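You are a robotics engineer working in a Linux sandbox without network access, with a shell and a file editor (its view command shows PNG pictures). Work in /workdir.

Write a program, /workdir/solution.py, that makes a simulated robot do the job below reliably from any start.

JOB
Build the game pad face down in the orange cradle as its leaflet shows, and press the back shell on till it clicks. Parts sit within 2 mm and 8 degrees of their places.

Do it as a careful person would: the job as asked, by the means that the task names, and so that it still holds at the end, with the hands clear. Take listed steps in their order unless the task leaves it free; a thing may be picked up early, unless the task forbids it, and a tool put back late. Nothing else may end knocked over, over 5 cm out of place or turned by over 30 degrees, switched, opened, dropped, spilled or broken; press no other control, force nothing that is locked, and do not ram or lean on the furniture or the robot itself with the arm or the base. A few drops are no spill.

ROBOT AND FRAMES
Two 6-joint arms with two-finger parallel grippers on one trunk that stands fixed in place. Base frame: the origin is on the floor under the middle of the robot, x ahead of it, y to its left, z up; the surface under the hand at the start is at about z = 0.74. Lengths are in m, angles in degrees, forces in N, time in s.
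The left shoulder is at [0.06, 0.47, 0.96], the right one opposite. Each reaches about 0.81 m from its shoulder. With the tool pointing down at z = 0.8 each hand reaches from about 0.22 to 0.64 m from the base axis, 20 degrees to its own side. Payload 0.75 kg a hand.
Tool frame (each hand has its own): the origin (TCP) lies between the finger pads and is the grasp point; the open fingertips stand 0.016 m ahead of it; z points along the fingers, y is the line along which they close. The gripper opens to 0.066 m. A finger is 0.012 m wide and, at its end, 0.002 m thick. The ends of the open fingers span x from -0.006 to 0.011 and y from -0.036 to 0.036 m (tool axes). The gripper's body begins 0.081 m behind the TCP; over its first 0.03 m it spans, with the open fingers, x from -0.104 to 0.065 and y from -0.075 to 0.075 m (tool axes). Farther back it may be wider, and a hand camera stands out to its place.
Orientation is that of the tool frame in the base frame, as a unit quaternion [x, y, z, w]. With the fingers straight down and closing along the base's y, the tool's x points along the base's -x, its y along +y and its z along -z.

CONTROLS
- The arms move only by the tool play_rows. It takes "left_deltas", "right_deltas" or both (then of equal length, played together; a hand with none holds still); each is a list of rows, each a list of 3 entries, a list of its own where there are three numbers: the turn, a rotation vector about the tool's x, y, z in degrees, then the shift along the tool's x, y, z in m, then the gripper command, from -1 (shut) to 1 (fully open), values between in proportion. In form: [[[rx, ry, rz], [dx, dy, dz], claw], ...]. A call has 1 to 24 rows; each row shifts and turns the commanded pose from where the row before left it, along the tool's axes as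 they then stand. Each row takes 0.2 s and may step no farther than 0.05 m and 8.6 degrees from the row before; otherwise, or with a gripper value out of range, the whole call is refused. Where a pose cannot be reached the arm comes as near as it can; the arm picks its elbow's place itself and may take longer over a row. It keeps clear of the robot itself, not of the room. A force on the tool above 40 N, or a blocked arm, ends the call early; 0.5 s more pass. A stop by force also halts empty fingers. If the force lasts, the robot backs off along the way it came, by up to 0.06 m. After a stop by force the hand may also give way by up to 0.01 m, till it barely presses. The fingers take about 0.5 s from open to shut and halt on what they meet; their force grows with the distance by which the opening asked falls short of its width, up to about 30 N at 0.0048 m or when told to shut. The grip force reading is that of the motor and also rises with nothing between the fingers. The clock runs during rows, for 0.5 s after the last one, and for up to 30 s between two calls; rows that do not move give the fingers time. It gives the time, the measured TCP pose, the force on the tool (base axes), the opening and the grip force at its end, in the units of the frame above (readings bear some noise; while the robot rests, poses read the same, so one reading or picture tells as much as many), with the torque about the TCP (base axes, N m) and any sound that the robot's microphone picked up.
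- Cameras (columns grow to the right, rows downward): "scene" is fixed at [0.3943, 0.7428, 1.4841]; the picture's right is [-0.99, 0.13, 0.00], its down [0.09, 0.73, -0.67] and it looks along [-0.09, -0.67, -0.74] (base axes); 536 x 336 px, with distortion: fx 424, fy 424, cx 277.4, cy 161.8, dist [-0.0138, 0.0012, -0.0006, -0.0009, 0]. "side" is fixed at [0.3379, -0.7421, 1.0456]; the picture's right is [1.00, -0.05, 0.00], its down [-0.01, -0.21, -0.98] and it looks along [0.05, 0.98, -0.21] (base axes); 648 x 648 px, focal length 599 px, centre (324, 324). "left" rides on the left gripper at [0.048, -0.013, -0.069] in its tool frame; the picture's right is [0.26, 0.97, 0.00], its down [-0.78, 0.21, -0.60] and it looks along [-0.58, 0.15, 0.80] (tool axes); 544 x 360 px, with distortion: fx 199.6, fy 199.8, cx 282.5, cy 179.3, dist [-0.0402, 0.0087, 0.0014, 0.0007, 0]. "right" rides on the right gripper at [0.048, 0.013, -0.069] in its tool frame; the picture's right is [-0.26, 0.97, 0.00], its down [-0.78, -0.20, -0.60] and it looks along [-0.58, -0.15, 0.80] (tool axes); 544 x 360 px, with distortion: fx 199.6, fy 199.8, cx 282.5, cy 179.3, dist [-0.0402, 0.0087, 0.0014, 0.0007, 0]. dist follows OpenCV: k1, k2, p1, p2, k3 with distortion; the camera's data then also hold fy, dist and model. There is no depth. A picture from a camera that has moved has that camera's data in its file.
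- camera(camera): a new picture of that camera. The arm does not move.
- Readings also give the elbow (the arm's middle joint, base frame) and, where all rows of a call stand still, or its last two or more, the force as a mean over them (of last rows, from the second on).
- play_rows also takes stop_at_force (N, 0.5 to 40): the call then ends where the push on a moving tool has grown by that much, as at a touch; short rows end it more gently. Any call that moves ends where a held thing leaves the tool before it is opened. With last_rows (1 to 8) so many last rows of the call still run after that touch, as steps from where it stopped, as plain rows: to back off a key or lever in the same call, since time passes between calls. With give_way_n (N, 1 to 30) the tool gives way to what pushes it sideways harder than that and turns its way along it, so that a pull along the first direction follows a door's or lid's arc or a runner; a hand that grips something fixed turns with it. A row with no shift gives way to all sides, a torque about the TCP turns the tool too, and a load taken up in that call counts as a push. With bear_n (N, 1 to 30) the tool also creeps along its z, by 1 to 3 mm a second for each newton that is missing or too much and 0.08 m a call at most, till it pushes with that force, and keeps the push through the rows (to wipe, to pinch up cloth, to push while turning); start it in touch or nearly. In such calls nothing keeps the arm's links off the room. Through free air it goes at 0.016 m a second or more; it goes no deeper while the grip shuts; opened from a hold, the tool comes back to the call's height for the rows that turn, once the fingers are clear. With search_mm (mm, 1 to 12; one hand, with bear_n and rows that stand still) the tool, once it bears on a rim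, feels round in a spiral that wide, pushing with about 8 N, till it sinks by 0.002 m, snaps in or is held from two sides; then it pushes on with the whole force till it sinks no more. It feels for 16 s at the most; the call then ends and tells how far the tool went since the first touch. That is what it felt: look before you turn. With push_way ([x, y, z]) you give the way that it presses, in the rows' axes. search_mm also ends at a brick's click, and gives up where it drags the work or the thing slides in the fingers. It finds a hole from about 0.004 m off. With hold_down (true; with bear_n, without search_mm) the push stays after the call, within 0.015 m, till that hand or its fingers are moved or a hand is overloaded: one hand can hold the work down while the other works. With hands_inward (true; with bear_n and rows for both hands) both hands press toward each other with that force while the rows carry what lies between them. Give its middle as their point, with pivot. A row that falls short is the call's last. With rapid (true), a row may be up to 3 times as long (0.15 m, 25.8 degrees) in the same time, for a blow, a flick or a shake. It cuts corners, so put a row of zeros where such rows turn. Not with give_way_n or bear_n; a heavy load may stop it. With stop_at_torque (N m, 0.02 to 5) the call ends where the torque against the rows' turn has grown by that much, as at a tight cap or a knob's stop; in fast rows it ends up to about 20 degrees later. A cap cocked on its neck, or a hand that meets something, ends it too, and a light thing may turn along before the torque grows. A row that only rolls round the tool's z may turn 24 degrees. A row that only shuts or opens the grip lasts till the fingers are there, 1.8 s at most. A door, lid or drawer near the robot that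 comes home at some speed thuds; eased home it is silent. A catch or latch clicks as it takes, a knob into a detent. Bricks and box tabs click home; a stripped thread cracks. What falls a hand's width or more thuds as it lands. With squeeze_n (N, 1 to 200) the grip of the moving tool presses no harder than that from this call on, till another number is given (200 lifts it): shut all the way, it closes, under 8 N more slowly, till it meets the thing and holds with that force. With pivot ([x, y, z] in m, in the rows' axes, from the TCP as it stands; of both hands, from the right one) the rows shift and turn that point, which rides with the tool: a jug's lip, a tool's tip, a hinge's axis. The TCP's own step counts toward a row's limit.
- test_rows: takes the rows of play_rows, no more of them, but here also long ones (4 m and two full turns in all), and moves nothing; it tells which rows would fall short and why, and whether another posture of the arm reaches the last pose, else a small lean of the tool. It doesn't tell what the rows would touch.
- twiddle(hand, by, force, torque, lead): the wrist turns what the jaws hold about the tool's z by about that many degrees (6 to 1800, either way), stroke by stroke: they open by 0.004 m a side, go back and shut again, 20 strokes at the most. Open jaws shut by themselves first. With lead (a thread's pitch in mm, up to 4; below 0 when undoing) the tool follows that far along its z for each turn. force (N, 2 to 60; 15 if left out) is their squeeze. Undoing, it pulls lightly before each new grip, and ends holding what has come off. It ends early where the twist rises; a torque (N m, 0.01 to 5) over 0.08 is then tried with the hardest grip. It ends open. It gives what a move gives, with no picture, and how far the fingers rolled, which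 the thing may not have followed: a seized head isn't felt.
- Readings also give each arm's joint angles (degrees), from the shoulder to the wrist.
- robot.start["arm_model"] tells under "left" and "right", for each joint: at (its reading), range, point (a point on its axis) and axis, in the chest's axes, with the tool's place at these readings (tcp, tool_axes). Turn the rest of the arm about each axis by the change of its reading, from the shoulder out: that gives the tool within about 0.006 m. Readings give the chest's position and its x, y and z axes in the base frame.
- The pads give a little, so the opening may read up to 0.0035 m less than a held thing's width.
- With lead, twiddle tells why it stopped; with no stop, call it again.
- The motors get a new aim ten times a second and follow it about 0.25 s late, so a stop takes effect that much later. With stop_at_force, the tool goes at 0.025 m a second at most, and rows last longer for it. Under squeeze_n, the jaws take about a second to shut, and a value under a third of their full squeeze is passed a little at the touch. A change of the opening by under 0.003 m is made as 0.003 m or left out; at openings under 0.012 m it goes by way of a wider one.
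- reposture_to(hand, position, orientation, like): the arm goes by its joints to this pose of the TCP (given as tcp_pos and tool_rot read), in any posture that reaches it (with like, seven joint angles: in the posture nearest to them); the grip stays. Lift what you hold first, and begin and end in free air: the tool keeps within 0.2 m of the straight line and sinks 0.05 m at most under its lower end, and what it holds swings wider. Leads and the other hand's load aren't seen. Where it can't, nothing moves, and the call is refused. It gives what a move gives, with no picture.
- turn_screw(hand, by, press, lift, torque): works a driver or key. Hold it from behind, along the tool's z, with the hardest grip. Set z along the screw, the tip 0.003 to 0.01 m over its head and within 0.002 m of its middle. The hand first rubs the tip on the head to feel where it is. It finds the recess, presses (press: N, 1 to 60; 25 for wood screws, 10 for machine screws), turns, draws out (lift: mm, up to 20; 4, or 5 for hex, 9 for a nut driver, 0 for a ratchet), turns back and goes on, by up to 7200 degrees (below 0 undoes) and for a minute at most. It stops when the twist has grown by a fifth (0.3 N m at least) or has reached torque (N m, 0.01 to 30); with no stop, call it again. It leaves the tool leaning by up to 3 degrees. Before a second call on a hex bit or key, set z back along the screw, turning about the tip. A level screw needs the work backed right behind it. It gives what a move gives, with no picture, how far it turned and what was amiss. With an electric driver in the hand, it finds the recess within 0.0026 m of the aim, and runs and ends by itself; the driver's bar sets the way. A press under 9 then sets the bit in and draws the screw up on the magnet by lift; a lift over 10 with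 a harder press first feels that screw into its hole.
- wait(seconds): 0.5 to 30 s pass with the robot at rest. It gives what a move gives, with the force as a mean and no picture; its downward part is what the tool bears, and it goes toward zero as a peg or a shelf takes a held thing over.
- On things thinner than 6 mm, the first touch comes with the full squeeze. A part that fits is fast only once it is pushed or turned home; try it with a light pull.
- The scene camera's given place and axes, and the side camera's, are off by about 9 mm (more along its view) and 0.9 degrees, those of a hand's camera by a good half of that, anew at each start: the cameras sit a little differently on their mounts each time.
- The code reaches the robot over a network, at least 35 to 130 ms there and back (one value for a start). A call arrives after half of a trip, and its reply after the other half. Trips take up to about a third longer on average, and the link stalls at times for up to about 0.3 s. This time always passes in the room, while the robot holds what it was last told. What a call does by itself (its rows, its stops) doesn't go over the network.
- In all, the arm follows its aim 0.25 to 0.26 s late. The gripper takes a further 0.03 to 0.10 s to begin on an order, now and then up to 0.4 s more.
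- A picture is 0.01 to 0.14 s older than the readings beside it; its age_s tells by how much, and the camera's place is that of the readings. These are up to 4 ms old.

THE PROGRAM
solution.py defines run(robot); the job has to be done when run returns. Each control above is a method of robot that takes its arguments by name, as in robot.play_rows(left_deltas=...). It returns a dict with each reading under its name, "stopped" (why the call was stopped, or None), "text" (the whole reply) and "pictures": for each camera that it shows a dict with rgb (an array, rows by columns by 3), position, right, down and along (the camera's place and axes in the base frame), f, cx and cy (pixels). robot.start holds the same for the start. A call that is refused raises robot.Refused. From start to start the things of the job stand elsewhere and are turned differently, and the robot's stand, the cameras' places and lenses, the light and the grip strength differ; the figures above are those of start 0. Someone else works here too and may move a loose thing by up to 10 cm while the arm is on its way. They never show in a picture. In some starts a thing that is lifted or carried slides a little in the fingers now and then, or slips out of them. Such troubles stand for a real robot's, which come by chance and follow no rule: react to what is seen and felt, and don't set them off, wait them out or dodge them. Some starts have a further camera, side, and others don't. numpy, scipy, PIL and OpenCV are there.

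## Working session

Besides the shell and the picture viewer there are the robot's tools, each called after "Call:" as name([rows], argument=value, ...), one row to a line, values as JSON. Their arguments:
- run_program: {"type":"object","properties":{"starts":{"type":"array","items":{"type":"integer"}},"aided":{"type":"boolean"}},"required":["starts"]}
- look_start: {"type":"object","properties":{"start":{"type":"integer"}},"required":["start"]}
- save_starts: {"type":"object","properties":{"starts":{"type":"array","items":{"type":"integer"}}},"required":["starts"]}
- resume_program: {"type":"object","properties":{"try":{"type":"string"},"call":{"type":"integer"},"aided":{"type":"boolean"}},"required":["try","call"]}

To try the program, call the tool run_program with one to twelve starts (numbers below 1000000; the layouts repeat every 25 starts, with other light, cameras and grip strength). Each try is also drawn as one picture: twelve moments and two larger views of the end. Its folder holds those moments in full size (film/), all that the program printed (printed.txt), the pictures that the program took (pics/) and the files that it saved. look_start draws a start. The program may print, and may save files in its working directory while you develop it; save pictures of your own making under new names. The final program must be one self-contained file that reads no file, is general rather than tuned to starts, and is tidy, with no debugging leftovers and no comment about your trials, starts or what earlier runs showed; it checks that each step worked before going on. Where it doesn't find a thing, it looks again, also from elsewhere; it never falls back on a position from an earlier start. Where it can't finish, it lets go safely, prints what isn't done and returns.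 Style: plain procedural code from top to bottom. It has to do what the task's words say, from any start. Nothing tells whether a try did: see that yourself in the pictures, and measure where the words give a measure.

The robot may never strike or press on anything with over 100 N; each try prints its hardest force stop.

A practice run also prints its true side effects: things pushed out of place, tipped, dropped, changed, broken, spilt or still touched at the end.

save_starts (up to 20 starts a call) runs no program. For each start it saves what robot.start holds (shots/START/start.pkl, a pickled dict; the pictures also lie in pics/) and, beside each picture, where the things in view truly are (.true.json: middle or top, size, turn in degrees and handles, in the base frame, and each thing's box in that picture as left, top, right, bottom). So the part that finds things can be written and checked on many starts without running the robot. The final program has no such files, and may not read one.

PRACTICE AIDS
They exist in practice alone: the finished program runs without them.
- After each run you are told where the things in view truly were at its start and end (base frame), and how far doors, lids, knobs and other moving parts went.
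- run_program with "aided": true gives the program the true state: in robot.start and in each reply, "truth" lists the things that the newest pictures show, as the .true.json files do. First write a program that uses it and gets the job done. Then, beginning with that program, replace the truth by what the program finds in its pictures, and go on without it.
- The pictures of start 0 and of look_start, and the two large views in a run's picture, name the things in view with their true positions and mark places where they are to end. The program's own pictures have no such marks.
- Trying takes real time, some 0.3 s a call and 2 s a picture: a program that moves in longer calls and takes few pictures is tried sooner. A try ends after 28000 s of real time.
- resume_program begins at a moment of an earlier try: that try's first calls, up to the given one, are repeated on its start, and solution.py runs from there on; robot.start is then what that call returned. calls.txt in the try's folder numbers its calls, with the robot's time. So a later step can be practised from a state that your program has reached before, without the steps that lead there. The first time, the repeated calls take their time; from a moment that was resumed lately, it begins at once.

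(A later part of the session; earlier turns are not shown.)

```bash
cd /workdir && cat src/i_job.py
```

```text
# ---------------------------------------------------------------- looking round

# Where a hand looks from: x, y toward its own side, z, and how far the tool leans back.
FIRST_ROUND = ((0.33, 0.15, 1.0, 15), (0.40, 0.2, 1.0, 12), (0.46, 0.15, 1.0, 2))
CLOSER_ROUND = ((0.52, 0.3, 0.94, -8), (0.40, 0.32, 0.93, 8), (0.28, 0.3, 0.93, 12), (0.27, 0.08, 0.92, 8),
                (0.35, 0.08, 0.92, 5), (0.42, 0.1, 0.92, 0), (0.5, 0.12, 0.92, -12))


def survey_pose(arm, x, y, z, lean):
    side = np.sign(SHOULDER[arm.hand][1])
    return shift(x, y * side, z) @ rot("y", lean) @ rot("z", -15 * side) @ DOWN


def survey_from(job, arm, spot):
    arm.claw = 1.0
    travel(job, arm, survey_pose(arm, *spot))
    view = look(job, arm)
    for part in sorted(job.parts, key=lambda part: (part.pose is None, -part.size.prod())):
        if part.pose is None:
            discover(job, view, part)
        elif not part.done:
            track(job, view, part)
    note_mat(job, view)


def look_at(job, arm, part):
    """A picture of a loose part. One that was upset may lie in the assembly, so that is followed as well."""
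    view = look(job, arm)
    if part.upset:
        track(job, view, base_of(job, part))
    return view


def seek_at(job, arm, part, spot):
    """Look for a part at and round a spot on the table, from one side after another."""
    waist, arm.claw, shots = joints_for(arm.hand, spot @ DOWN)[0], 1.0, []
    for turn, distance, slant in ((0, 0.19, 42), (80, 0.13, 28), (0, 0.13, 28), (-80, 0.13, 28)):
        like = shift(*spot[:2, 3], 0.88) @ rot("z", waist) @ rot("y", -12) @ rot("z", turn) @ DOWN
        travel(job, arm, side_view(job, arm, spot[:3, 3] + 0.02 * UP, like, distance, slant))
        view = look_at(job, arm, part)
        if discover(job, view, part) or recognise(job, view, part, spot, 0.025):
            part.sure = False
            return
        shots.append(make_shot(job, view, part))
    if part.kind == "key" and part.upset:
        locate(job, part, shots[1:], spot)


def search(job, part):
    """Look for a part where it was last seen, then over the whole table, then closely at patches of its colour."""
    arms = sorted(job.arms, key=lambda arm: arm.parked)
    if part.pose is None and part.missed and not often_missed(part, part.missed[-1]):
        seek_at(job, arms[0], part, part.missed[-1])
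    for spots, arm in product((FIRST_ROUND, CLOSER_ROUND), arms):
        for spot in spots:
            if part.pose is None:
                survey_from(job, arm, spot)
    hints = part.hints
    while part.pose is None and hints:
        spot = max(hints, key=lambda hint: sum(apart(hint, other) < 0.025 for other in hints))
        hints = [hint for hint in hints if apart(hint, spot) > 0.025]
        seek_at(job, job.arms[int(spot[1, 3] < 0)], part, spot)
    return part.pose is not None


def find(job, part):
    """Search for a part. If that is in vain, start afresh and allow that it was knocked over."""
    if search(job, part):
        return True
    part.touched, part.upset, part.missed, part.hints = True, True, part.missed[-1:], []
    return search(job, part)


def side_view(job, arm, middle, like, nearest=0.14, slant=42):
    """A tool pose, turned about like this one, from which the camera sees a point closely and aslant."""
    maps, points = obstacles(job, None), hand_points(WIDEST)
    fingers = apply(arm.eye, points)
    fingers /= np.linalg.norm(fingers, axis=1, keepdims=True)
    distances, choices = nearest + np.array([0, 0.02, 0.04]), []
    for bearing, distance, tip in product(range(0, 360, 20), distances, (0, -15, 15, -30, 30)):
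        axes, way = like @ rot("y", tip), (rot("z", bearing) @ rot("y", slant))[:3, 2]
        pose = make_pose((axes @ inverse(arm.eye))[:3, :3], middle + distance * way) @ arm.eye
        ray = apply(arm.eye @ inverse(pose), middle) / distance
        if abs(ray[0]) < ray[2] and -0.6 < ray[1] / ray[2] < 0.35 and np.max(fingers @ ray) < np.cos(np.radians(14)):
            behind = job.bare[cells(middle - np.outer(np.arange(5, 45) * MM, way))]
            choices.append((strain(arm, shift(0, 0, -0.022) @ pose, points, maps) + 25 * distance + abs(tip) / 50
                            + norm(ray[:2]) - 2 * behind.mean() + bad_luck(job, pose), pose))
    cost, pose = min(choices, key=lambda choice: choice[0], default=(np.inf, None))
    return pose if cost < np.inf else like


def inspect(job, arm, part):
    """Look closely at a loose part. If it isn't where it was, seek it in the rest of the picture."""
    view, spot = look_at(job, arm, part), spot_under(part)
    share = 0.45 if part.upset and part.kind == "key" else min(share_for(part), 0.62)
    if not (part.sure and track(job, view, part, share) or recognise(job, view, part, spot)):
        part.sure = part.upset and not part.sure and track(job, view, part, share_for(part))
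        if not part.sure:
            note("MOVED", part.name, truth_of(part))  #dev
            job.failed.append(where(arm))
            lose(job, part)
            discover(job, view, part)
    note_stumps(job, view)
    return part.pose is not None


# ---------------------------------------------------------------- picking up

def hover_over(job, part):
    """Bring a hand over a part, with the part in plain view there. Gives the plan for taking it, or None."""
    arm, job.stumps[:] = None, False
    for _ in range(6):
        plan = make_plan(job, part)
        if plan is None:
            lose(job, part)
            return None
        hover = where(part) @ plan.grasp @ shift(0, 0, -0.04)
        if (plan.arm is arm and part.sure and angle_between(hover, where(arm)) < 12
                and norm(hover[:3, 3] - where(arm)[:3, 3]) < 0.02 and arm.claw == claw_for(plan.opening)):
            return plan
        arm = plan.arm
        if not part.sure and (part.size[0] < 0.1 or part.missed):
            arm.claw = 1.0
            travel(job, arm, side_view(job, arm, middle_of(part), hover))
        else:
            if arm.claw != claw_for(plan.opening):
                set_jaws(job, arm, plan.opening)
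            if not travel(job, arm, hover):
                job.failed.append(where(part) @ plan.grasp)
        if not inspect(job, arm, part):
            return None
    return None


def close_on(job, plan, part):
    """Shut the fingers on a part. False, with the fingers open again, if they don't hold it."""
    arm = plan.arm
    set_jaws(job, arm, 0, part.squeeze)
    note("closed", arm.opening * 1e3, "of", plan.width * 1e3, "force", job.reply[arm.hand + "_gripper_force"], job.reply[arm.hand + "_contact_force"])  #dev
    arm.empty_at = min(0.004, plan.width / 5)
    if not max(plan.width - 0.0045, arm.empty_at) < arm.opening < plan.width + 0.002:
        set_jaws(job, arm, plan.opening)
        return False
    planned = inverse(plan.grasp)
    slip = to_twist(shift(*-FINGERTIP) @ relative(job, arm, part)[0] @ plan.grasp @ shift(*FINGERTIP))
    held = shift(*FINGERTIP) @ from_twist(slip * (1, 1, 0, 1, 0, 1)) @ shift(*-FINGERTIP) @ planned
    suppose(job, part, held, grip_doubt(held, (2, 2, 1.5), (0.7, 0.2, 0.6)), arm)
    return True


def grip_doubt(held, degrees, millimetres):
    """Covariance of a held part's pose, from how it may turn and slide between the fingertips."""
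    change = adjoint(inverse(held) @ shift(*FINGERTIP - (0, 0, 0.002)))
    return change @ variance(degrees, millimetres) @ change.T


def pick_up(job, plan, part):
    """Take hold of a part and lift it a little. False, with the hand drawn back, if that fails."""
    arm, goal = plan.arm, where(part) @ plan.grasp
    top = max(apply(where(part), part.mesh.start)[:, 2].max(), TABLE_Z + STUMP_HEIGHT)
    nudge(job, arm, goal @ shift(0, 0, (top + 0.005 - tip_height(goal)) / goal[2, 2]))
    if track(job, look_at(job, arm, part), part, 0.45):
        goal, place, part.touched = where(part) @ plan.grasp, footprint(job, part), True
        sunk = TABLE_Z + 0.003 - tip_height(goal, arm.opening)
        gauge = make_gauge(shift(*FINGERTIP), (0.8, 1.5, 1.5), (1.0, 0.8, 1.0) if part.kind == "key" else 1.3)
        if settle(job, arm, shift(0, 0, max(sunk, 0)) @ goal, gauge, 5):
            if sunk > 0:
                nudge(job, arm, goal, touching=True)
                note("tips over table", (tip_height(where(arm)) - TABLE_Z) * 1e3, "part", height_over(part, shift(0, 0, TABLE_Z)), tilt_of(where(part)))  #dev
            if close_on(job, plan, part):
                job.free |= place
                part.missed.clear()
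                nudge(job, arm, shift(0, 0, 0.012) @ where(arm))
                watch_load(job, arm, part)
                return True
    note("FAILED PICK")  #dev
    job.failed += [goal, goal @ shift(*2 * FINGERTIP[:2], 0) @ rot("z", 180)]
    nudge(job, arm, goal @ shift(0, 0, -0.03))
    part.sure = False
    return False


# ---------------------------------------------------------------- putting down

def watch_load(job, arm, part):
    """Look at the assembly and at how the held part sits in the fingers, where it may have slid."""
    view = look(job, arm)
    for mark in [other for other in job.parts if other.done and other.kind == "pad"] + [base_of(job, part)]:
        track(job, view, mark)
    loosen(job, part, grip_doubt(part.pose, (0.5, 1, 0.5), (0.15, 0.05, 0.15)))
    if not track(job, view, part):
        note("SLIPPED?", truth_of(part))  #dev
        slide = grip_doubt(part.pose, (2, 6, 2), (2, 0.2, 2))
        loosen(job, part, slide)
        if not track(job, view, part, 0.75, 0.42):
            loosen(job, part, -slide)


def tool_for(part, pose, height=0.0):
    """The tool pose that holds a part so many millimetres over a pose."""
    return shift(0, 0, height * MM) @ pose @ inverse(part.pose)


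def easiest_turn(job, arm, part, pose, limit):
    """Of the turns of a held part that look alike at this pose, the one of least strain; None if over the limit."""
    maps, points = obstacles(job, part), hand_points(min(arm.opening + LEAVING_GAPE, WIDEST))
    costs = []
    for turn in alike_turns(part):
        tool = tool_for(part, pose @ turn)
        cost = strain(arm, tool, points, maps)
        if cost < limit:
            costs.append((cost + bad_luck(job, tool) + 0.002 * norm(joints_for(arm.hand, tool) - arm.q), turn))
    return min(costs, key=lambda entry: entry[0], default=(0, None))[1]


def load_gauge(part, play, height):
    """Gauge for a held part: within play (mm) sideways at its ends, within height (mm), and about level."""
    half = part.size / 2 / MM
    tilts = np.minimum(np.degrees(1.2 / half[1::-1]), 2.5)
    return make_gauge(part.pose, np.r_[tilts, min(np.degrees(1.4 * play / half[0]), 4)], (play, play, height))


def lower(job, arm, part, aim):
    """Lower a held part step by step. True if it has gone into its guides, False if something holds it up."""
    height = min(height_over(part, aim), part.gate + 0.5)
    while True:
        nudge(job, arm, tool_for(part, aim, max(height - 3, part.lowest)), touching=True)
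        before, height = height, height_over(part, aim)
        note("   lower", to_twist(inverse(aim) @ where(part)) * _U, job.reply[arm.hand + "_contact_force"])  #dev
        if height < part.let_go + 0.5 or height > before - 1:
            return height < part.inside


def feel_gate(job, part, seat):
    """The held part has come to rest on its guides: that tells its height better than the pictures do."""
    pose, matrix = relative(job, base_of(job, part), part)
    matrix, miss = pose[2:3, :3] @ matrix[3:], seat[2, 3] + (part.gate - 0.2) * MM - pose[2, 3]
    if miss ** 2 < 9 * (matrix @ job.doubt @ matrix.T).item() + MM ** 2:
        information = np.eye(1) / (0.5 * MM) ** 2
        correct(job, matrix, information, information[0] * miss, 0)


def feed_in(job, arm, part, seat):
    """Line a held part up, lower it, and feel for its guides where it rests on them. True once it is in them."""
    base = base_of(job, part)
    settle(job, arm, tool_for(part, where(base) @ seat, part.gate + 3), load_gauge(part, 1.5 * part.play, 2), 3)
    note("at gate", to_twist(inverse(where(base) @ seat) @ where(part)) * _U, truth_of(part))  #dev
    if lower(job, arm, part, where(base) @ seat):
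        return True
    if part.kind == "key" or height_over(part, where(base) @ seat) > part.gate + 0.5:
        feel_gate(job, part, seat)
    aim, outward = where(base) @ seat, rot("z", arm.q[0])[:3, 0] * MM
    level = height_over(part, aim)
    for offset in (-0.7, -1.8, -0.5, 0.7, 1.9):
        rub(job, arm, tool_for(part, shift(*offset * outward) @ aim, level))
        note("   rub", to_twist(inverse(aim) @ where(part)) * _U, job.reply[arm.hand + "_contact_force"])  #dev
        if height_over(part, aim) < level - 0.8:
            if lower(job, arm, part, aim):
                return True
            level = height_over(part, aim)
    return False


def height_over(part, pose):
    return float(where(part)[2, 3] - pose[2, 3]) / MM


def let_go(job, arm, part, parent):
    """Open the fingers a little and draw the hand back. What stays caught on them is set back and freed."""
    attach(job, part, parent)
    low, opening = where(arm), arm.opening + LEAVING_GAPE + 0.5 * MM if arm.opening < 0.05 else WIDEST
    for _ in range(3):
        set_jaws(job, arm, opening)
        if job.reply[arm.hand + "_gripper_force"] > 3.5:
            note("STILL SQUEEZING")  #dev
            set_jaws(job, arm, opening + 0.003)
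        nudge(job, arm, shift(0, 0, 0.015) @ where(arm) @ shift(0, 0, -0.015))
        set_jaws(job, arm, WIDEST)
        if arm.opening > 0.05:
            return
        note("WEDGED", arm.opening)  #dev
        opening = arm.opening - 0.004
        nudge(job, arm, shift(0, 0, 0.003) @ low, touching=True)


def put_down(job, plan, part):
    """Set a held part down: at the planned spot, or at a free one near by, or else where it came from."""
    arm, spot = plan.arm, plan.start
    spots = sorted(free_spots(job, part, [yaw_of(where(part))]), key=lambda free: apart(free, where(part)))
    for choice in ([] if plan.spot is None else [plan.spot]) + spots[:200:10]:
        turn = easiest_turn(job, arm, part, choice, 25 if choice is plan.spot else 8)
        if turn is not None:
            spot = choice @ turn
            break
    travel(job, arm, tool_for(part, spot, 12))
    watch_load(job, arm, part)
    nudge(job, arm, tool_for(part, spot, -1), touching=True)
    note("put down at", height_over(part, spot), truth_of(part))  #dev
    let_go(job, arm, part, None)
    part.sure = False


def put_in(job, plan, part):
    """Bring a held part into its seat and let go of it there. False, still holding it, if it won't go in."""
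    arm, base = plan.arm, base_of(job, part)

    def seating_turn():
        return easiest_turn(job, arm, part, shift(0, 0, part.let_go * MM) @ where(base) @ part.seat, plan.strain + 8)

    turn = seating_turn()
    if turn is None:
        return False
    seat = part.seat @ turn
    if part.size[0] > 0.1:
        aside = where(base)[:3, 1] * -0.045 * np.sign(where(base)[0, 1])
        travel(job, arm, shift(*aside) @ tool_for(part, where(base) @ seat, part.gate + 30))
        watch_load(job, arm, part)
        nudge(job, arm, tool_for(part, where(base) @ seat, part.gate + 20))
    else:
        travel(job, arm, tool_for(part, where(base) @ seat, part.gate + 22))
        watch_load(job, arm, part)
    for twist in (0, 1, -1, 0):
        twisted = seat @ rot("z", twist * np.degrees(2.4 * part.play * MM / max(part.size[0], 0.03)))
        nudge(job, arm, tool_for(part, where(base) @ twisted, part.gate + 7))
        watch_load(job, arm, part)
        if angle_between(part.pose, inverse(plan.grasp)) > 6 and seating_turn() is None:
            break
        entered = feed_in(job, arm, part, twisted)
        if base is job.shell:
            loosen(job, base, variance((0, 0, 0.3), (0.5, 0.5, 0)))
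        if entered:
            let_go(job, arm, part, base)
            return True
        nudge(job, arm, shift(0, 0, 0.005) @ where(arm), touching=True)
        loosen(job, part, grip_doubt(part.pose, (0.5, 3, 0.5), (0.3, 0.05, 0.3)))
    job.failed.append(where(base) @ seat @ plan.grasp)
    return False


def seen_in_place(job, view, part):
    """Follow a part at its seat. A key needs more proof: its empty hole, or itself askew in it, looks much alike."""
    if part.kind != "key":
        return track(job, view, part)
    top = colour_at(view, part, circle(5), part.size[2] / MM)
    return top.sum() > 0.33 * sum(PAINT[part.paint]) and track(job, view, part, 0.82)


def check_seat(job, arm, part):
    """Look from the side at a part that was let go at its seat. It is done if it is seen lying in it."""
    base, seat, hand, part.done = base_of(job, part), part.seat, where(arm), False
    for turn in (0, -60 * np.sign(arm.q[5])):
        top = apply(where(base) @ seat, part.size * UP)
        travel(job, arm, side_view(job, arm, top, hand @ rot("z", turn), 0.2 if part.kind == "lid" else 0.14))
        view = look(job, arm)
        for height in (0, part.gate / 2, part.gate):
            suppose(job, part, shift(0, 0, height * MM) @ seat, variance((2, 2, 2), (0.5, 0.5, 1.5)), base)
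            if height == 0:
                base.sure = track(job, view, job.cradle if part.kind == "lid" else base)
            part.sure = seen_in_place(job, view, part)
            if part.sure:
                miss = to_twist(inverse(seat) @ part.pose)
                part.done = norm(miss[3:]) < 0.0016 and norm(miss[:2] * part.size[1::-1]) < 0.003
                note("RESULT", part.name, part.done, miss * _U, truth_of(part))  #dev
                break
        if part.done:
            return True
    if not part.sure:
        note("RESULT", part.name, "unseen", truth_of(part))  #dev
        lose(job, part)
    return False


def touch_top(job, arm, part, x=0.0):
    """Set the shut fingers down on a part that lies in the assembly."""
    maps, points, top = obstacles(job, part), hand_points(0), apply(where(part), (x, 0, part.size[2]))
    poses = [make_pose((rot("z", arm.q[0]) @ rot("y", -lean) @ rot("z", turn) @ DOWN)[:3, :3], top) @ shift(*-FINGERTIP)
             for lean in range(0, 40, 5) for turn in (0, 90, -90)]
    pose = min(poses, key=lambda pose: strain(arm, pose, points, maps) + (tilt_of(DOWN @ pose) / 25) ** 2)
    arm.claw = -1.0
    travel(job, arm, shift(0, 0, 0.025) @ pose)
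    track(job, look(job, arm), part if part.kind == "lid" else job.shell)
    pose = shift(*apply(where(part), (x, 0, part.size[2])) - top) @ pose
    nudge(job, arm, shift(0, 0, pose[2, 3] + FINGERTIP @ pose[2, :3] - tip_height(pose)) @ pose, touching=True)


def press_home(job, arm, lid):
    """Press on the back shell, harder and harder, until it clicks."""
    for x in (0, -0.04, 0.04):
        touch_top(job, arm, lid, x)
        way = joint_slopes(arm, arm.q)[3:] @ pressing(arm)
        way /= norm(way)
        for force in (14, 20, 26, 32):
            play(job, arm, [arm.command] * 8, bear_n=float(-force * where(arm)[2, :3] @ way), push_way=way.tolist())
            arm.in_step = False
            note("PRESS", x, force, job.reply[arm.hand + "_contact_force"], apply(inverse(where(lid)) @ where(arm), FINGERTIP) * 1e3)  #dev
            if "snap" in job.reply["text"] or "click" in job.reply["text"]:
                return True
    return False


def read_rings(job, arm):
    """Give each button the hole whose ring has its colour. False if no view shows all four rings."""
    for tried, like in enumerate([where(arm)] + [survey_pose(arm, *spot) for spot in CLOSER_ROUND[:-4:-1]]):
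        travel(job, arm, side_view(job, arm, apply(where(job.shell), (-0.045, 0, 0.009)), like))
        view = look(job, arm)
        track(job, view, job.shell)
        rings = tone([colour_at(view, job.shell, circle(14.8, *hole), 9.1) for hole in BUTTON_HOLES])
        misfit, order = min((norm(rings - tone([PAINT[paint] for paint in paints])), paints)
                            for paints in permutations(BUTTON_COLOURS))
        note("RINGS", order, misfit, tried)  #dev
        if misfit < 1.1 + 0.2 * tried:
            job.shell.mesh = make_mesh(front_shell_faces(order))
            for part in job.parts:
                if part.name.endswith("button"):
                    part.seat[:2, 3] = np.array(BUTTON_HOLES[order.index(part.paint)]) * MM
            return True
    return False


# ---------------------------------------------------------------- the job

MOST_TRIES = 20


def begin(robot):
    """Set up the two arms, the parts and the filter."""
    arms, parts = [], make_parts()
    for index, hand in enumerate(HANDS):
        reading = read_pose(robot.start, hand)
        arms.append(SimpleNamespace(
            kind="arm", hand=hand, slot=len(ARM_DOUBT) * index + np.arange(len(ARM_DOUBT)),
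            errors=np.zeros(len(ARM_DOUBT)), q=joints_for(hand, reading), command=reading, in_step=False,
            parked=False, opening=robot.start[hand + "_gripper_width"], claw=1.0, empty_at=0.0, eye_quality=-1.0,
            lead=LEAD.copy(), lead_doubt=np.diag(LEAD_DOUBT.ravel() ** 2), learnt_at=np.zeros(6)))
        calibrate_camera(arms[-1], robot.start["pictures"][hand])
    for index, part in enumerate(parts):
        part.slot = 2 * len(ARM_DOUBT) + 6 * index + np.arange(6)
    return SimpleNamespace(robot=robot, reply=robot.start, arms=arms, parts=parts, cradle=parts[0],
                           shell=parts[1], bare=np.zeros(MAP_SIZE, bool), free=np.zeros(MAP_SIZE, bool),
                           stumps=np.zeros(MAP_SIZE, bool), failed=[], riders=[],
                           doubt=np.diag(np.r_[ARM_DOUBT, ARM_DOUBT, np.zeros(6 * len(parts))] ** 2))


def move_part(job, plan, part):
    """Carry out one plan. True if the part was let go at its seat."""
    try:
        if not pick_up(job, plan, part):
            return False
        if plan.spot is None and put_in(job, plan, part):
            return True
        put_down(job, plan, part)
    except Dropped:
        note("LOST", part.name, truth_of(part))  #dev
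        let_go(job, plan.arm, part, None)
        if apart(where(part), where(base_of(job, part)) @ part.seat) < 0.004:
            return True
        lose(job, part)
    return False


def review(job, arm, latest):
    """Look over the assembly again. What has left its seat is no longer done, unless a lost part may hide it."""
    arm.claw = 1.0
    travel(job, arm, side_view(job, arm, middle_of(job.shell), survey_pose(arm, *FIRST_ROUND[-1]), 0.16))
    view, riders = look(job, arm), [part for part in job.parts if part.done and part.parent is job.shell]
    job.shell.sure = track(job, view, job.shell)
    unseen = [part for part in riders if not seen_in_place(job, view, part)]
    note("REVIEW", job.shell.sure, [part.name for part in unseen if lies_open(job, part)])  #dev
    if job.shell.sure or check_seat(job, arm, job.shell):
        for part in unseen[::-1]:
            if latest.pose is not None and lies_open(job, part):
                check_seat(job, arm, part)
        return
    job.riders = riders + [latest] * (not latest.done and (latest.pose is None or latest.parent is job.shell))
    for part in job.riders:
        part.done = False
        suppose(job, part, None, 0)


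def lies_open(job, part):
    return clearance(height_map(job, part), apply(where(part), [part.size * UP])) > -MM


def restore_riders(job):
    """The front shell is back in the cradle: until they are looked at, take the parts it held to be in it."""
    while job.riders:
        part = job.riders.pop()
        part.done = True
        suppose(job, part, part.seat, variance(1, 0.5), job.shell)


def advance(job, part):
    """One try at bringing a part into its seat, or to a spot from which it can get there."""
    plan = hover_over(job, part)
    if plan is None:
        return
    if not (move_part(job, plan, part) and check_seat(job, plan.arm, part)):
        if plan.spot is None and part.kind in ("key", "pad", "board"):
            review(job, plan.arm, part)
        return
    job.failed.clear()
    if part.kind == "lid":
        part.done = press_home(job, plan.arm, part)
    elif part is job.shell and not job.riders:
        part.done = read_rings(job, plan.arm)
    elif part is job.shell or still_to_do(job)[0].kind in ("pad", "board"):
        restore_riders(job)
        review(job, plan.arm, part)


def look_round(job):
    """Get a first view of the table with both hands. False if the cradle can't be found."""
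    for arm, spot in product(job.arms[::-1], FIRST_ROUND):
        survey_from(job, arm, spot)
    if not search(job, job.cradle):
        return False
    if yaw_of(job.cradle.pose) > 0:
        job.shell.seat = job.shell.seat @ rot("z", 180)
    return True


def still_to_do(job):
    return [part for part in job.parts if part is not job.cradle and not part.done]


def assemble(job):
    """Fit the parts in the leaflet's order, until all are in or one can't be found or fitted."""
    while still_to_do(job):
        part = still_to_do(job)[0]
        if not part.tries: checkpoint(job, part)  #dev
        part.tries += 1
        if part.tries > MOST_TRIES or not find(job, part):
            return
        advance(job, part)


def run(robot):
    job = begin(robot)
    if look_round(job):
        assemble(job)
    for arm in job.arms:
        if not arm.parked:
            travel(job, arm, PARK[arm.hand])
    if still_to_do(job):
        print("The game pad is not finished. Not fitted:", ", ".join(part.name for part in still_to_do(job)))
    else:
        print("The game pad is built and its back shell has clicked home.")
```

```bash
cd /workdir && cat src/c_models.py && cat exp/drops.py && cat tools/off.py
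```

```text
# ---------------------------------------------------------------- the game pad, its cradle and the fingers

PAINT = {"mat": (96, 135, 116), "vague": (30, 30, 30), "finger": (30, 32, 30), "navy": (72, 80, 108),
         "cradle": (205, 125, 62), "steel": (170, 170, 170), "black": (58, 57, 60), "charcoal": (78, 78, 84),
         "yellow": (220, 185, 70), "orange": (225, 125, 55), "teal": (50, 155, 150), "purple": (130, 70, 175),
         "white": (215, 213, 205), "grey": (145, 145, 150), "lime": (120, 190, 118), "pink": (222, 140, 160),
         "green": (55, 140, 85)}
BUTTON_COLOURS = ("orange", "teal", "white", "purple")
BUTTON_HOLES = ((-55, 10), (-35, 10), (-55, -10), (-35, -10))
FINGERTIP = np.array([4.9, 0, 16.46]) * MM


def pin(x, y, boss, boss_top, width, waist, top):
    levels = [(circle(size, x, y, 12), z) for size, z in ((width, boss_top), (width, waist), (0.54 * width, top))]
    return slab("navy", circle(boss, x, y, 16), 3, boss_top) + loft("navy", levels)


def front_shell_faces(ring_colours):
    inside = rounded(159.1, 49.1, 8.4)
    round_holes = [circle(12, x, y) for x, y in BUTTON_HOLES]
    menu_holes = [box(12.45, 6.05, x, -11) for x in (-9.5, 9.5)]
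    cross_holes = [cross(26.7, 9.7, 45)]
    faces = (slab("navy", rounded(168, 58.1, 12.9), 0, 14, [inside])
             + slab("navy", rounded(162.2, 52.3, 10), 14, 16.6, [inside])
             + slab("navy", inside, 0, 3, round_holes + menu_holes + cross_holes)
             + slab("navy", rounded(38, 38, 1.5, -45), 3, 8.9, round_holes)
             + slab("navy", rounded(38, 12, 1.5, 0, -11), 3, 8.9, menu_holes)
             + slab("navy", rounded(32, 32, 1.5, 45), 3, 8.9, cross_holes))
    for colour, (x, y), hole in zip(ring_colours, BUTTON_HOLES, round_holes):
        faces += slab(colour, circle(17.7, x, y), 8.9, 9.1, [hole])
    for x, y in ((45, 19), (45, -19), (-45, 19), (-45, -19), (12, 3), (-12, 3)):
        faces += pin(x, y, 5.6, 11.5, 3.15, 12.3, 16.1)
    return faces + pin(72, 6, 8, 16.1, 4, 21, 23) + pin(-72, 6, 8, 16.1, 4, 21, 23)


def guide(length, width, x, y, outward):
    """A block of the cradle with its inner top edge cut away."""
    foot, (dx, dy) = box(length, width, x, y), 2.5 * np.array(outward)
    top = box(length - abs(dx), width - abs(dy), x + dx / 2, y + dy / 2)
    return loft("cradle", [(foot, 5), (foot, 14.3), (top, 17.4)])


def cradle_faces():
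    faces = slab("cradle", rounded(200, 84, 6), 0, 5)
    for end in (-1, 1):
        faces += slab("cradle", box(18, 58, 75 * end), 5, 11) + slab("cradle", box(6, 6.6, 0, 25.6 * end), 5, 11)
        faces += guide(7, 28, 88 * end, 0, (end, 0))
        for side in (-1, 1):
            faces += slab("steel", circle(5.6, 93.1 * end, 34 * side, 16), 5, 6.2)
            faces += guide(16, 7, 64.1 * end, 33 * side, (0, side))
    return faces


def key_faces(colour, stem, flange, stem_length, height):
    return slab(colour, stem, 0, stem_length) + slab(colour, flange, stem_length, height)


def button_faces(colour):
    """Glare makes the white button look wider than the others."""
    glare = 0.4 * (colour == "white")
    return key_faces(colour, circle(11.1 + glare), circle(15.2 + glare), 12.4, 14.4)


def pad_faces(colour, length, width, holes, domes):
    faces = slab(colour, rounded(length, width, 3), 0, 2, [circle(3.7, x, y, 12) for x, y in holes])
    for x, y in domes:
        faces += loft(colour, [(circle(11.4, x, y, 16), 2), (circle(5.8, x, y, 16), 3.95)])
        faces += slab("black", circle(4.8, x, y, 12), 3.95, 4.1)
    return faces


def board_faces():
    return (slab("green", rounded(153, 43, 5), 0, 1.8, [circle(4.65, x, 6, 16) for x in (-72, 72)])
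            + slab("white", box(27.8, 13.8, 0, 11), 1.8, 10.8) + slab("steel", circle(20, 38, -6), 1.8, 6.7)
            + slab("black", box(20, 5.6, -36, -8), 1.8, 5))


def back_shell_faces():
    outline = rounded(168, 58, 12.8)
    return loft("charcoal", [(outline, 0), (outline, 16), (rounded(167.6, 57.6, 12.8), 16.8)])


def finger_levels(opening, side):
    """Cross sections of one finger in the tool's frame, from its root to its tip."""
    sections = ((-68, -26, 24, 7, 27), (-51, -23, 30, 6, 25), (-40, -19.5, 28, 5.3, 21), (-30, -15.5, 20, 4.4, 18),
                (-20, -13.04, 17.12, 3.49, 14.1), (16.46, 0, 9.87, -0.06, 1.69))
    return [(box(front - rear, thick, (front + rear) / 2, side * (opening / MM / 2 + gap + thick / 2)), z)
            for z, rear, front, gap, thick in sections]


def finger_mesh(opening):
    faces = []
    for side in (1, -1):
        levels = finger_levels(opening, side)
        faces += loft("finger", levels[-2:]) + loft("vague", levels[:-1])
    return make_mesh(faces)


# Lengths in mm. bite: how far the fingertips pass the point gripped; floor: the lowest they may come, over the
# part's foot; play: how well it is lined up over its guides. Heights over the seat: it meets the guides at gate,
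# surely is in them below inside, is released at let_go and is never aimed under lowest. squeeze: the grip in N.
KINDS = {
    "cradle": {},
    "shell": dict(bite=4, floor=3, play=1.0, gate=6.4, inside=3.5, let_go=0.8, lowest=-1.2, squeeze=25),
    "key": dict(bite=3.5, floor=5, play=0.5, gate=12.4, inside=9.6, let_go=7.7, lowest=6.8, squeeze=30),
    "pad": dict(bite=2.5, floor=-1.5, play=0.7, gate=4.6, inside=2.8, let_go=1.5, lowest=-0.5, squeeze=10),
    "board": dict(bite=3, floor=3.5, play=0.7, gate=6.9, inside=3.5, let_go=1, lowest=-1, squeeze=20),
    "lid": dict(bite=4, floor=4, play=0.5, gate=2.6, inside=1.9, let_go=1.3, lowest=-0.7, squeeze=25),
}


def make_part(name, kind, faces, turns, seat, grips, **own_heights):
    """turns: how many turns about z look alike; grips: (x, y, z, turn of the hand, width)."""
    mesh = make_mesh(faces)
    return SimpleNamespace(name=name, kind=kind, mesh=mesh, paint=faces[0][0], size=np.ptp(mesh.start, axis=0),
                           turns=turns, seat=shift(*np.array(seat) * MM), grips=grips, pose=None, parent=None,
                           sure=False, touched=False, upset=False, done=False, tries=0, missed=[], hints=[],
                           **{**KINDS[kind], **own_heights})


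def make_parts():
    """The cradle, then the parts in the order of the leaflet."""
    across = [(x, 0, 9, turn, 58) for turn in (0, 180) for x in (0, -20, 20, -38, 38)]
    pins = (0, 19), (0, -19)
    sides = [(0, y, 1, 90, 38) for y in (0, -6, 6, -10, 10)] + [(x, 0, 1, 0, 46) for x in (0, -8, 8)]
    menu_key = key_faces("yellow", box(11.4, 5.2), box(15, 9.4), 11.4, 13.8)
    return [
        make_part("cradle", "cradle", cradle_faces(), 2, (0, 0, 0), []),
        make_part("front shell", "shell", front_shell_faces(["steel"] * 4), 1, (0, 0, 11), across),
        *[make_part(name, "key", menu_key, 2, (x, -11, -2.5), [(0, 0, 12.6, 0, 9.4), (0, 0, 12.6, 90, 15)],
                    gate=11.4, inside=8.4) for name, x in (("first menu key", -9.5), ("second menu key", 9.5))],
        make_part("direction key", "key", key_faces("black", cross(25.3, 8.3), circle(30, corners=32), 12.4, 14.6),
                  4, (45, 0, -3.5), [(0, 0, 13.5, turn, 30) for turn in range(0, 90, 15)]),
        *[make_part(colour + " button", "key", button_faces(colour), 24, (0, 0, -3.3), [(0, 0, 13.4, 0, 15)])
          for colour in BUTTON_COLOURS],
        make_part("menu contact pad", "pad", pad_faces("pink", 36, 26, ((12, 8), (-12, 8)), ((9.5, -6), (-9.5, -6))),
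                  1, (0, -5, 11.5), [(0, y, 1, turn, 36) for y in (6.5, 3, 0, -4) for turn in (90, 270)]
                  + [(x, 0, 1, turn, 26) for x in (0, -7, 7) for turn in (0, 180)]),
        make_part("direction contact pad", "pad", pad_faces("grey", 38, 46, pins, circle(2, corners=4) * (10, 9.5)),
                  2, (45, 0, 11.5), sides),
        make_part("button contact pad", "pad", pad_faces("lime", 38, 46, pins, box(20, 20)), 2, (-45, 0, 11.5), sides),
        make_part("circuit board", "board", board_faces(), 1, (0, 0, 16.1),
                  [(0, 11, 7, turn, 27.8 if turn % 180 else 13.8) for turn in range(0, 360, 90)]),
        make_part("back shell", "lid", back_shell_faces(), 2, (0, 0, 14), across[:5]),
    ]

_play, _travel = play, travel
_D = SimpleNamespace(dropped=set(), inside=False, rng=None)
def travel(job, arm, goal):
    _D.inside = True
    try: return _travel(job, arm, goal)
    finally: _D.inside = False
def play(job, arm, poses, **options):
    load = load_of(job, arm)
    if _D.rng is None: _D.rng = np.random.default_rng(int(job.robot.start["pictures"]["left"]["rgb"].sum()))
    if _D.inside and load and len(poses) > 5 and load.name not in _D.dropped:
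        _D.dropped.add(load.name)
        if _D.rng.random() < 0.55:
            k = int(_D.rng.integers(2, len(poses) - 2))
            rows = []
            for i, pose in enumerate(poses[:k + 2]):
                rows.append(row_between(arm.command, pose, arm.claw if i < k else claw_for(arm.opening + 0.008)))
                n = np.linalg.norm(rows[-1][0]); rows[-1][0] = (np.array(rows[-1][0]) * min(1, 8.5 / (n + 1e-9))).tolist()
                arm.command = arm.command @ from_twist(np.r_[np.radians(rows[-1][0]), rows[-1][1]])
            for first in range(0, len(rows), 24):
                take_readings(job, job.robot.play_rows(**{arm.hand + "_deltas": rows[first:first + 24]}))
            note("FORCED DROP", load.name, where(load)[:3, 3] * 1e3)
            arm.in_step = False
            _play(job, arm, [arm.command])
            raise Dropped
    return _play(job, arm, poses, **options)
def assemble(job):
    while still_to_do(job):
        part = still_to_do(job)[0]
        if not part.tries: checkpoint(job, part)
        part.tries += 1
        if part.tries > 8 or not search(job, part):
            note("GAVE UP", part.name); print("gave up", part.name)
            if part is job.shell: return
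            part.done = True
            continue
        advance(job, part)
import sys,pickle,time,json,glob
sys.path.insert(0,'/workdir/tools')
import build as _b, truth as _t
_src=_b.build();open('/tmp/sol.py','w').write(_src)
exec(compile(_src,'/tmp/sol.py','exec'))
DEV.replay=True
def overlay(view,bodies,owner=None,margin=20,gam=.7):
    c,s=window_for(view,bodies,owner,margin) if owner is not None else (np.zeros(2,int),view.size)
    z=4 if s.max()<150 else 2 if s.max()<400 else 1
    d=render(view,bodies,c,s,z);im=np.clip(cut_out(view,c,s),0,255)
    im=cv2.resize((255*(im/255)**gam).astype('u1'),None,fx=z,fy=z,interpolation=cv2.INTER_CUBIC)
    n=d.normal[d.face];pa=d.paint[d.face];e=np.zeros(d.face.shape,bool)
    e[1:]|=(np.abs(n[1:]-n[:-1]).sum(2)>.62)|(pa[1:]!=pa[:-1])|(np.abs(d.near[1:]-d.near[:-1])>.3);e[:,1:]|=(np.abs(n[:,1:]-n[:,:-1]).sum(2)>.62)|(pa[:,1:]!=pa[:,:-1])|(np.abs(d.near[:,1:]-d.near[:,:-1])>.3)
    im[e]=im[e]*.45+np.array([255,0,0])*.55
    return im[:,:,::-1].copy()
def sheet(ims,out,cols,w,labels=None):
    h=int(w*np.median([i.shape[0]/i.shape[1] for i in ims]));o=[]
    for n,i in enumerate(ims):
        k=min(w/i.shape[1],h/i.shape[0]);i=cv2.resize(i,None,fx=k,fy=k,interpolation=cv2.INTER_AREA if k<1 else cv2.INTER_LINEAR)[:h,:w]
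        o.append(np.pad(i,((0,h-i.shape[0]),(0,w-i.shape[1]),(0,0))))
        if labels: cv2.putText(o[-1],str(labels[n]),(2,12),0,.42,(0,255,255),1)
    while len(o)%cols:o.append(o[0]*0)
    cv2.imwrite(out,np.vstack([np.hstack(o[i:i+cols]) for i in range(0,len(o),cols)]))
class Stop(BaseException): pass
class Replay:
    class Refused(Exception): pass
    def __init__(s,d,upto=10**9):
        s.L=pickle.load(open(glob.glob(f'/workdir/runs/{d}*/log.pkl')[0] if '_' not in d else f'/workdir/runs/{d}/log.pkl','rb'));s.start=s.L['start'];s.i=0;s.upto=upto
        globals()['RESUME']=s.L.get('resume')
        DEV.calls.clear();DEV.notes.clear();DEV.fits.clear();DEV.leads.clear()
    def __getattr__(s,name):
        def f(**kw):
            if s.i>=min(s.upto,len(s.L['calls'])): raise Stop('end')
            n,k,r=s.L['calls'][s.i];s.i+=1
            if n!=name: raise Stop(f'diverged at {s.i}: {n} vs {name}')
            if isinstance(r,str): raise s.Refused(r)
            r=dict(r)
            if r.get('pictures'): r['pictures']={k:{**p,'rgb':cv2.imdecode(p['rgb'],1)} for k,p in r['pictures'].items()}
            return r
        return f
def replay(d,upto=10**9):
    try: run(Replay(d,upto))
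    except Stop as e:
        if 'end' not in str(e): print(e)
    return DEV.job
src035: menu keys own gate/inside; run 034 aided 12/12 (423-434)
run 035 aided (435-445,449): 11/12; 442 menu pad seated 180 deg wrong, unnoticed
```

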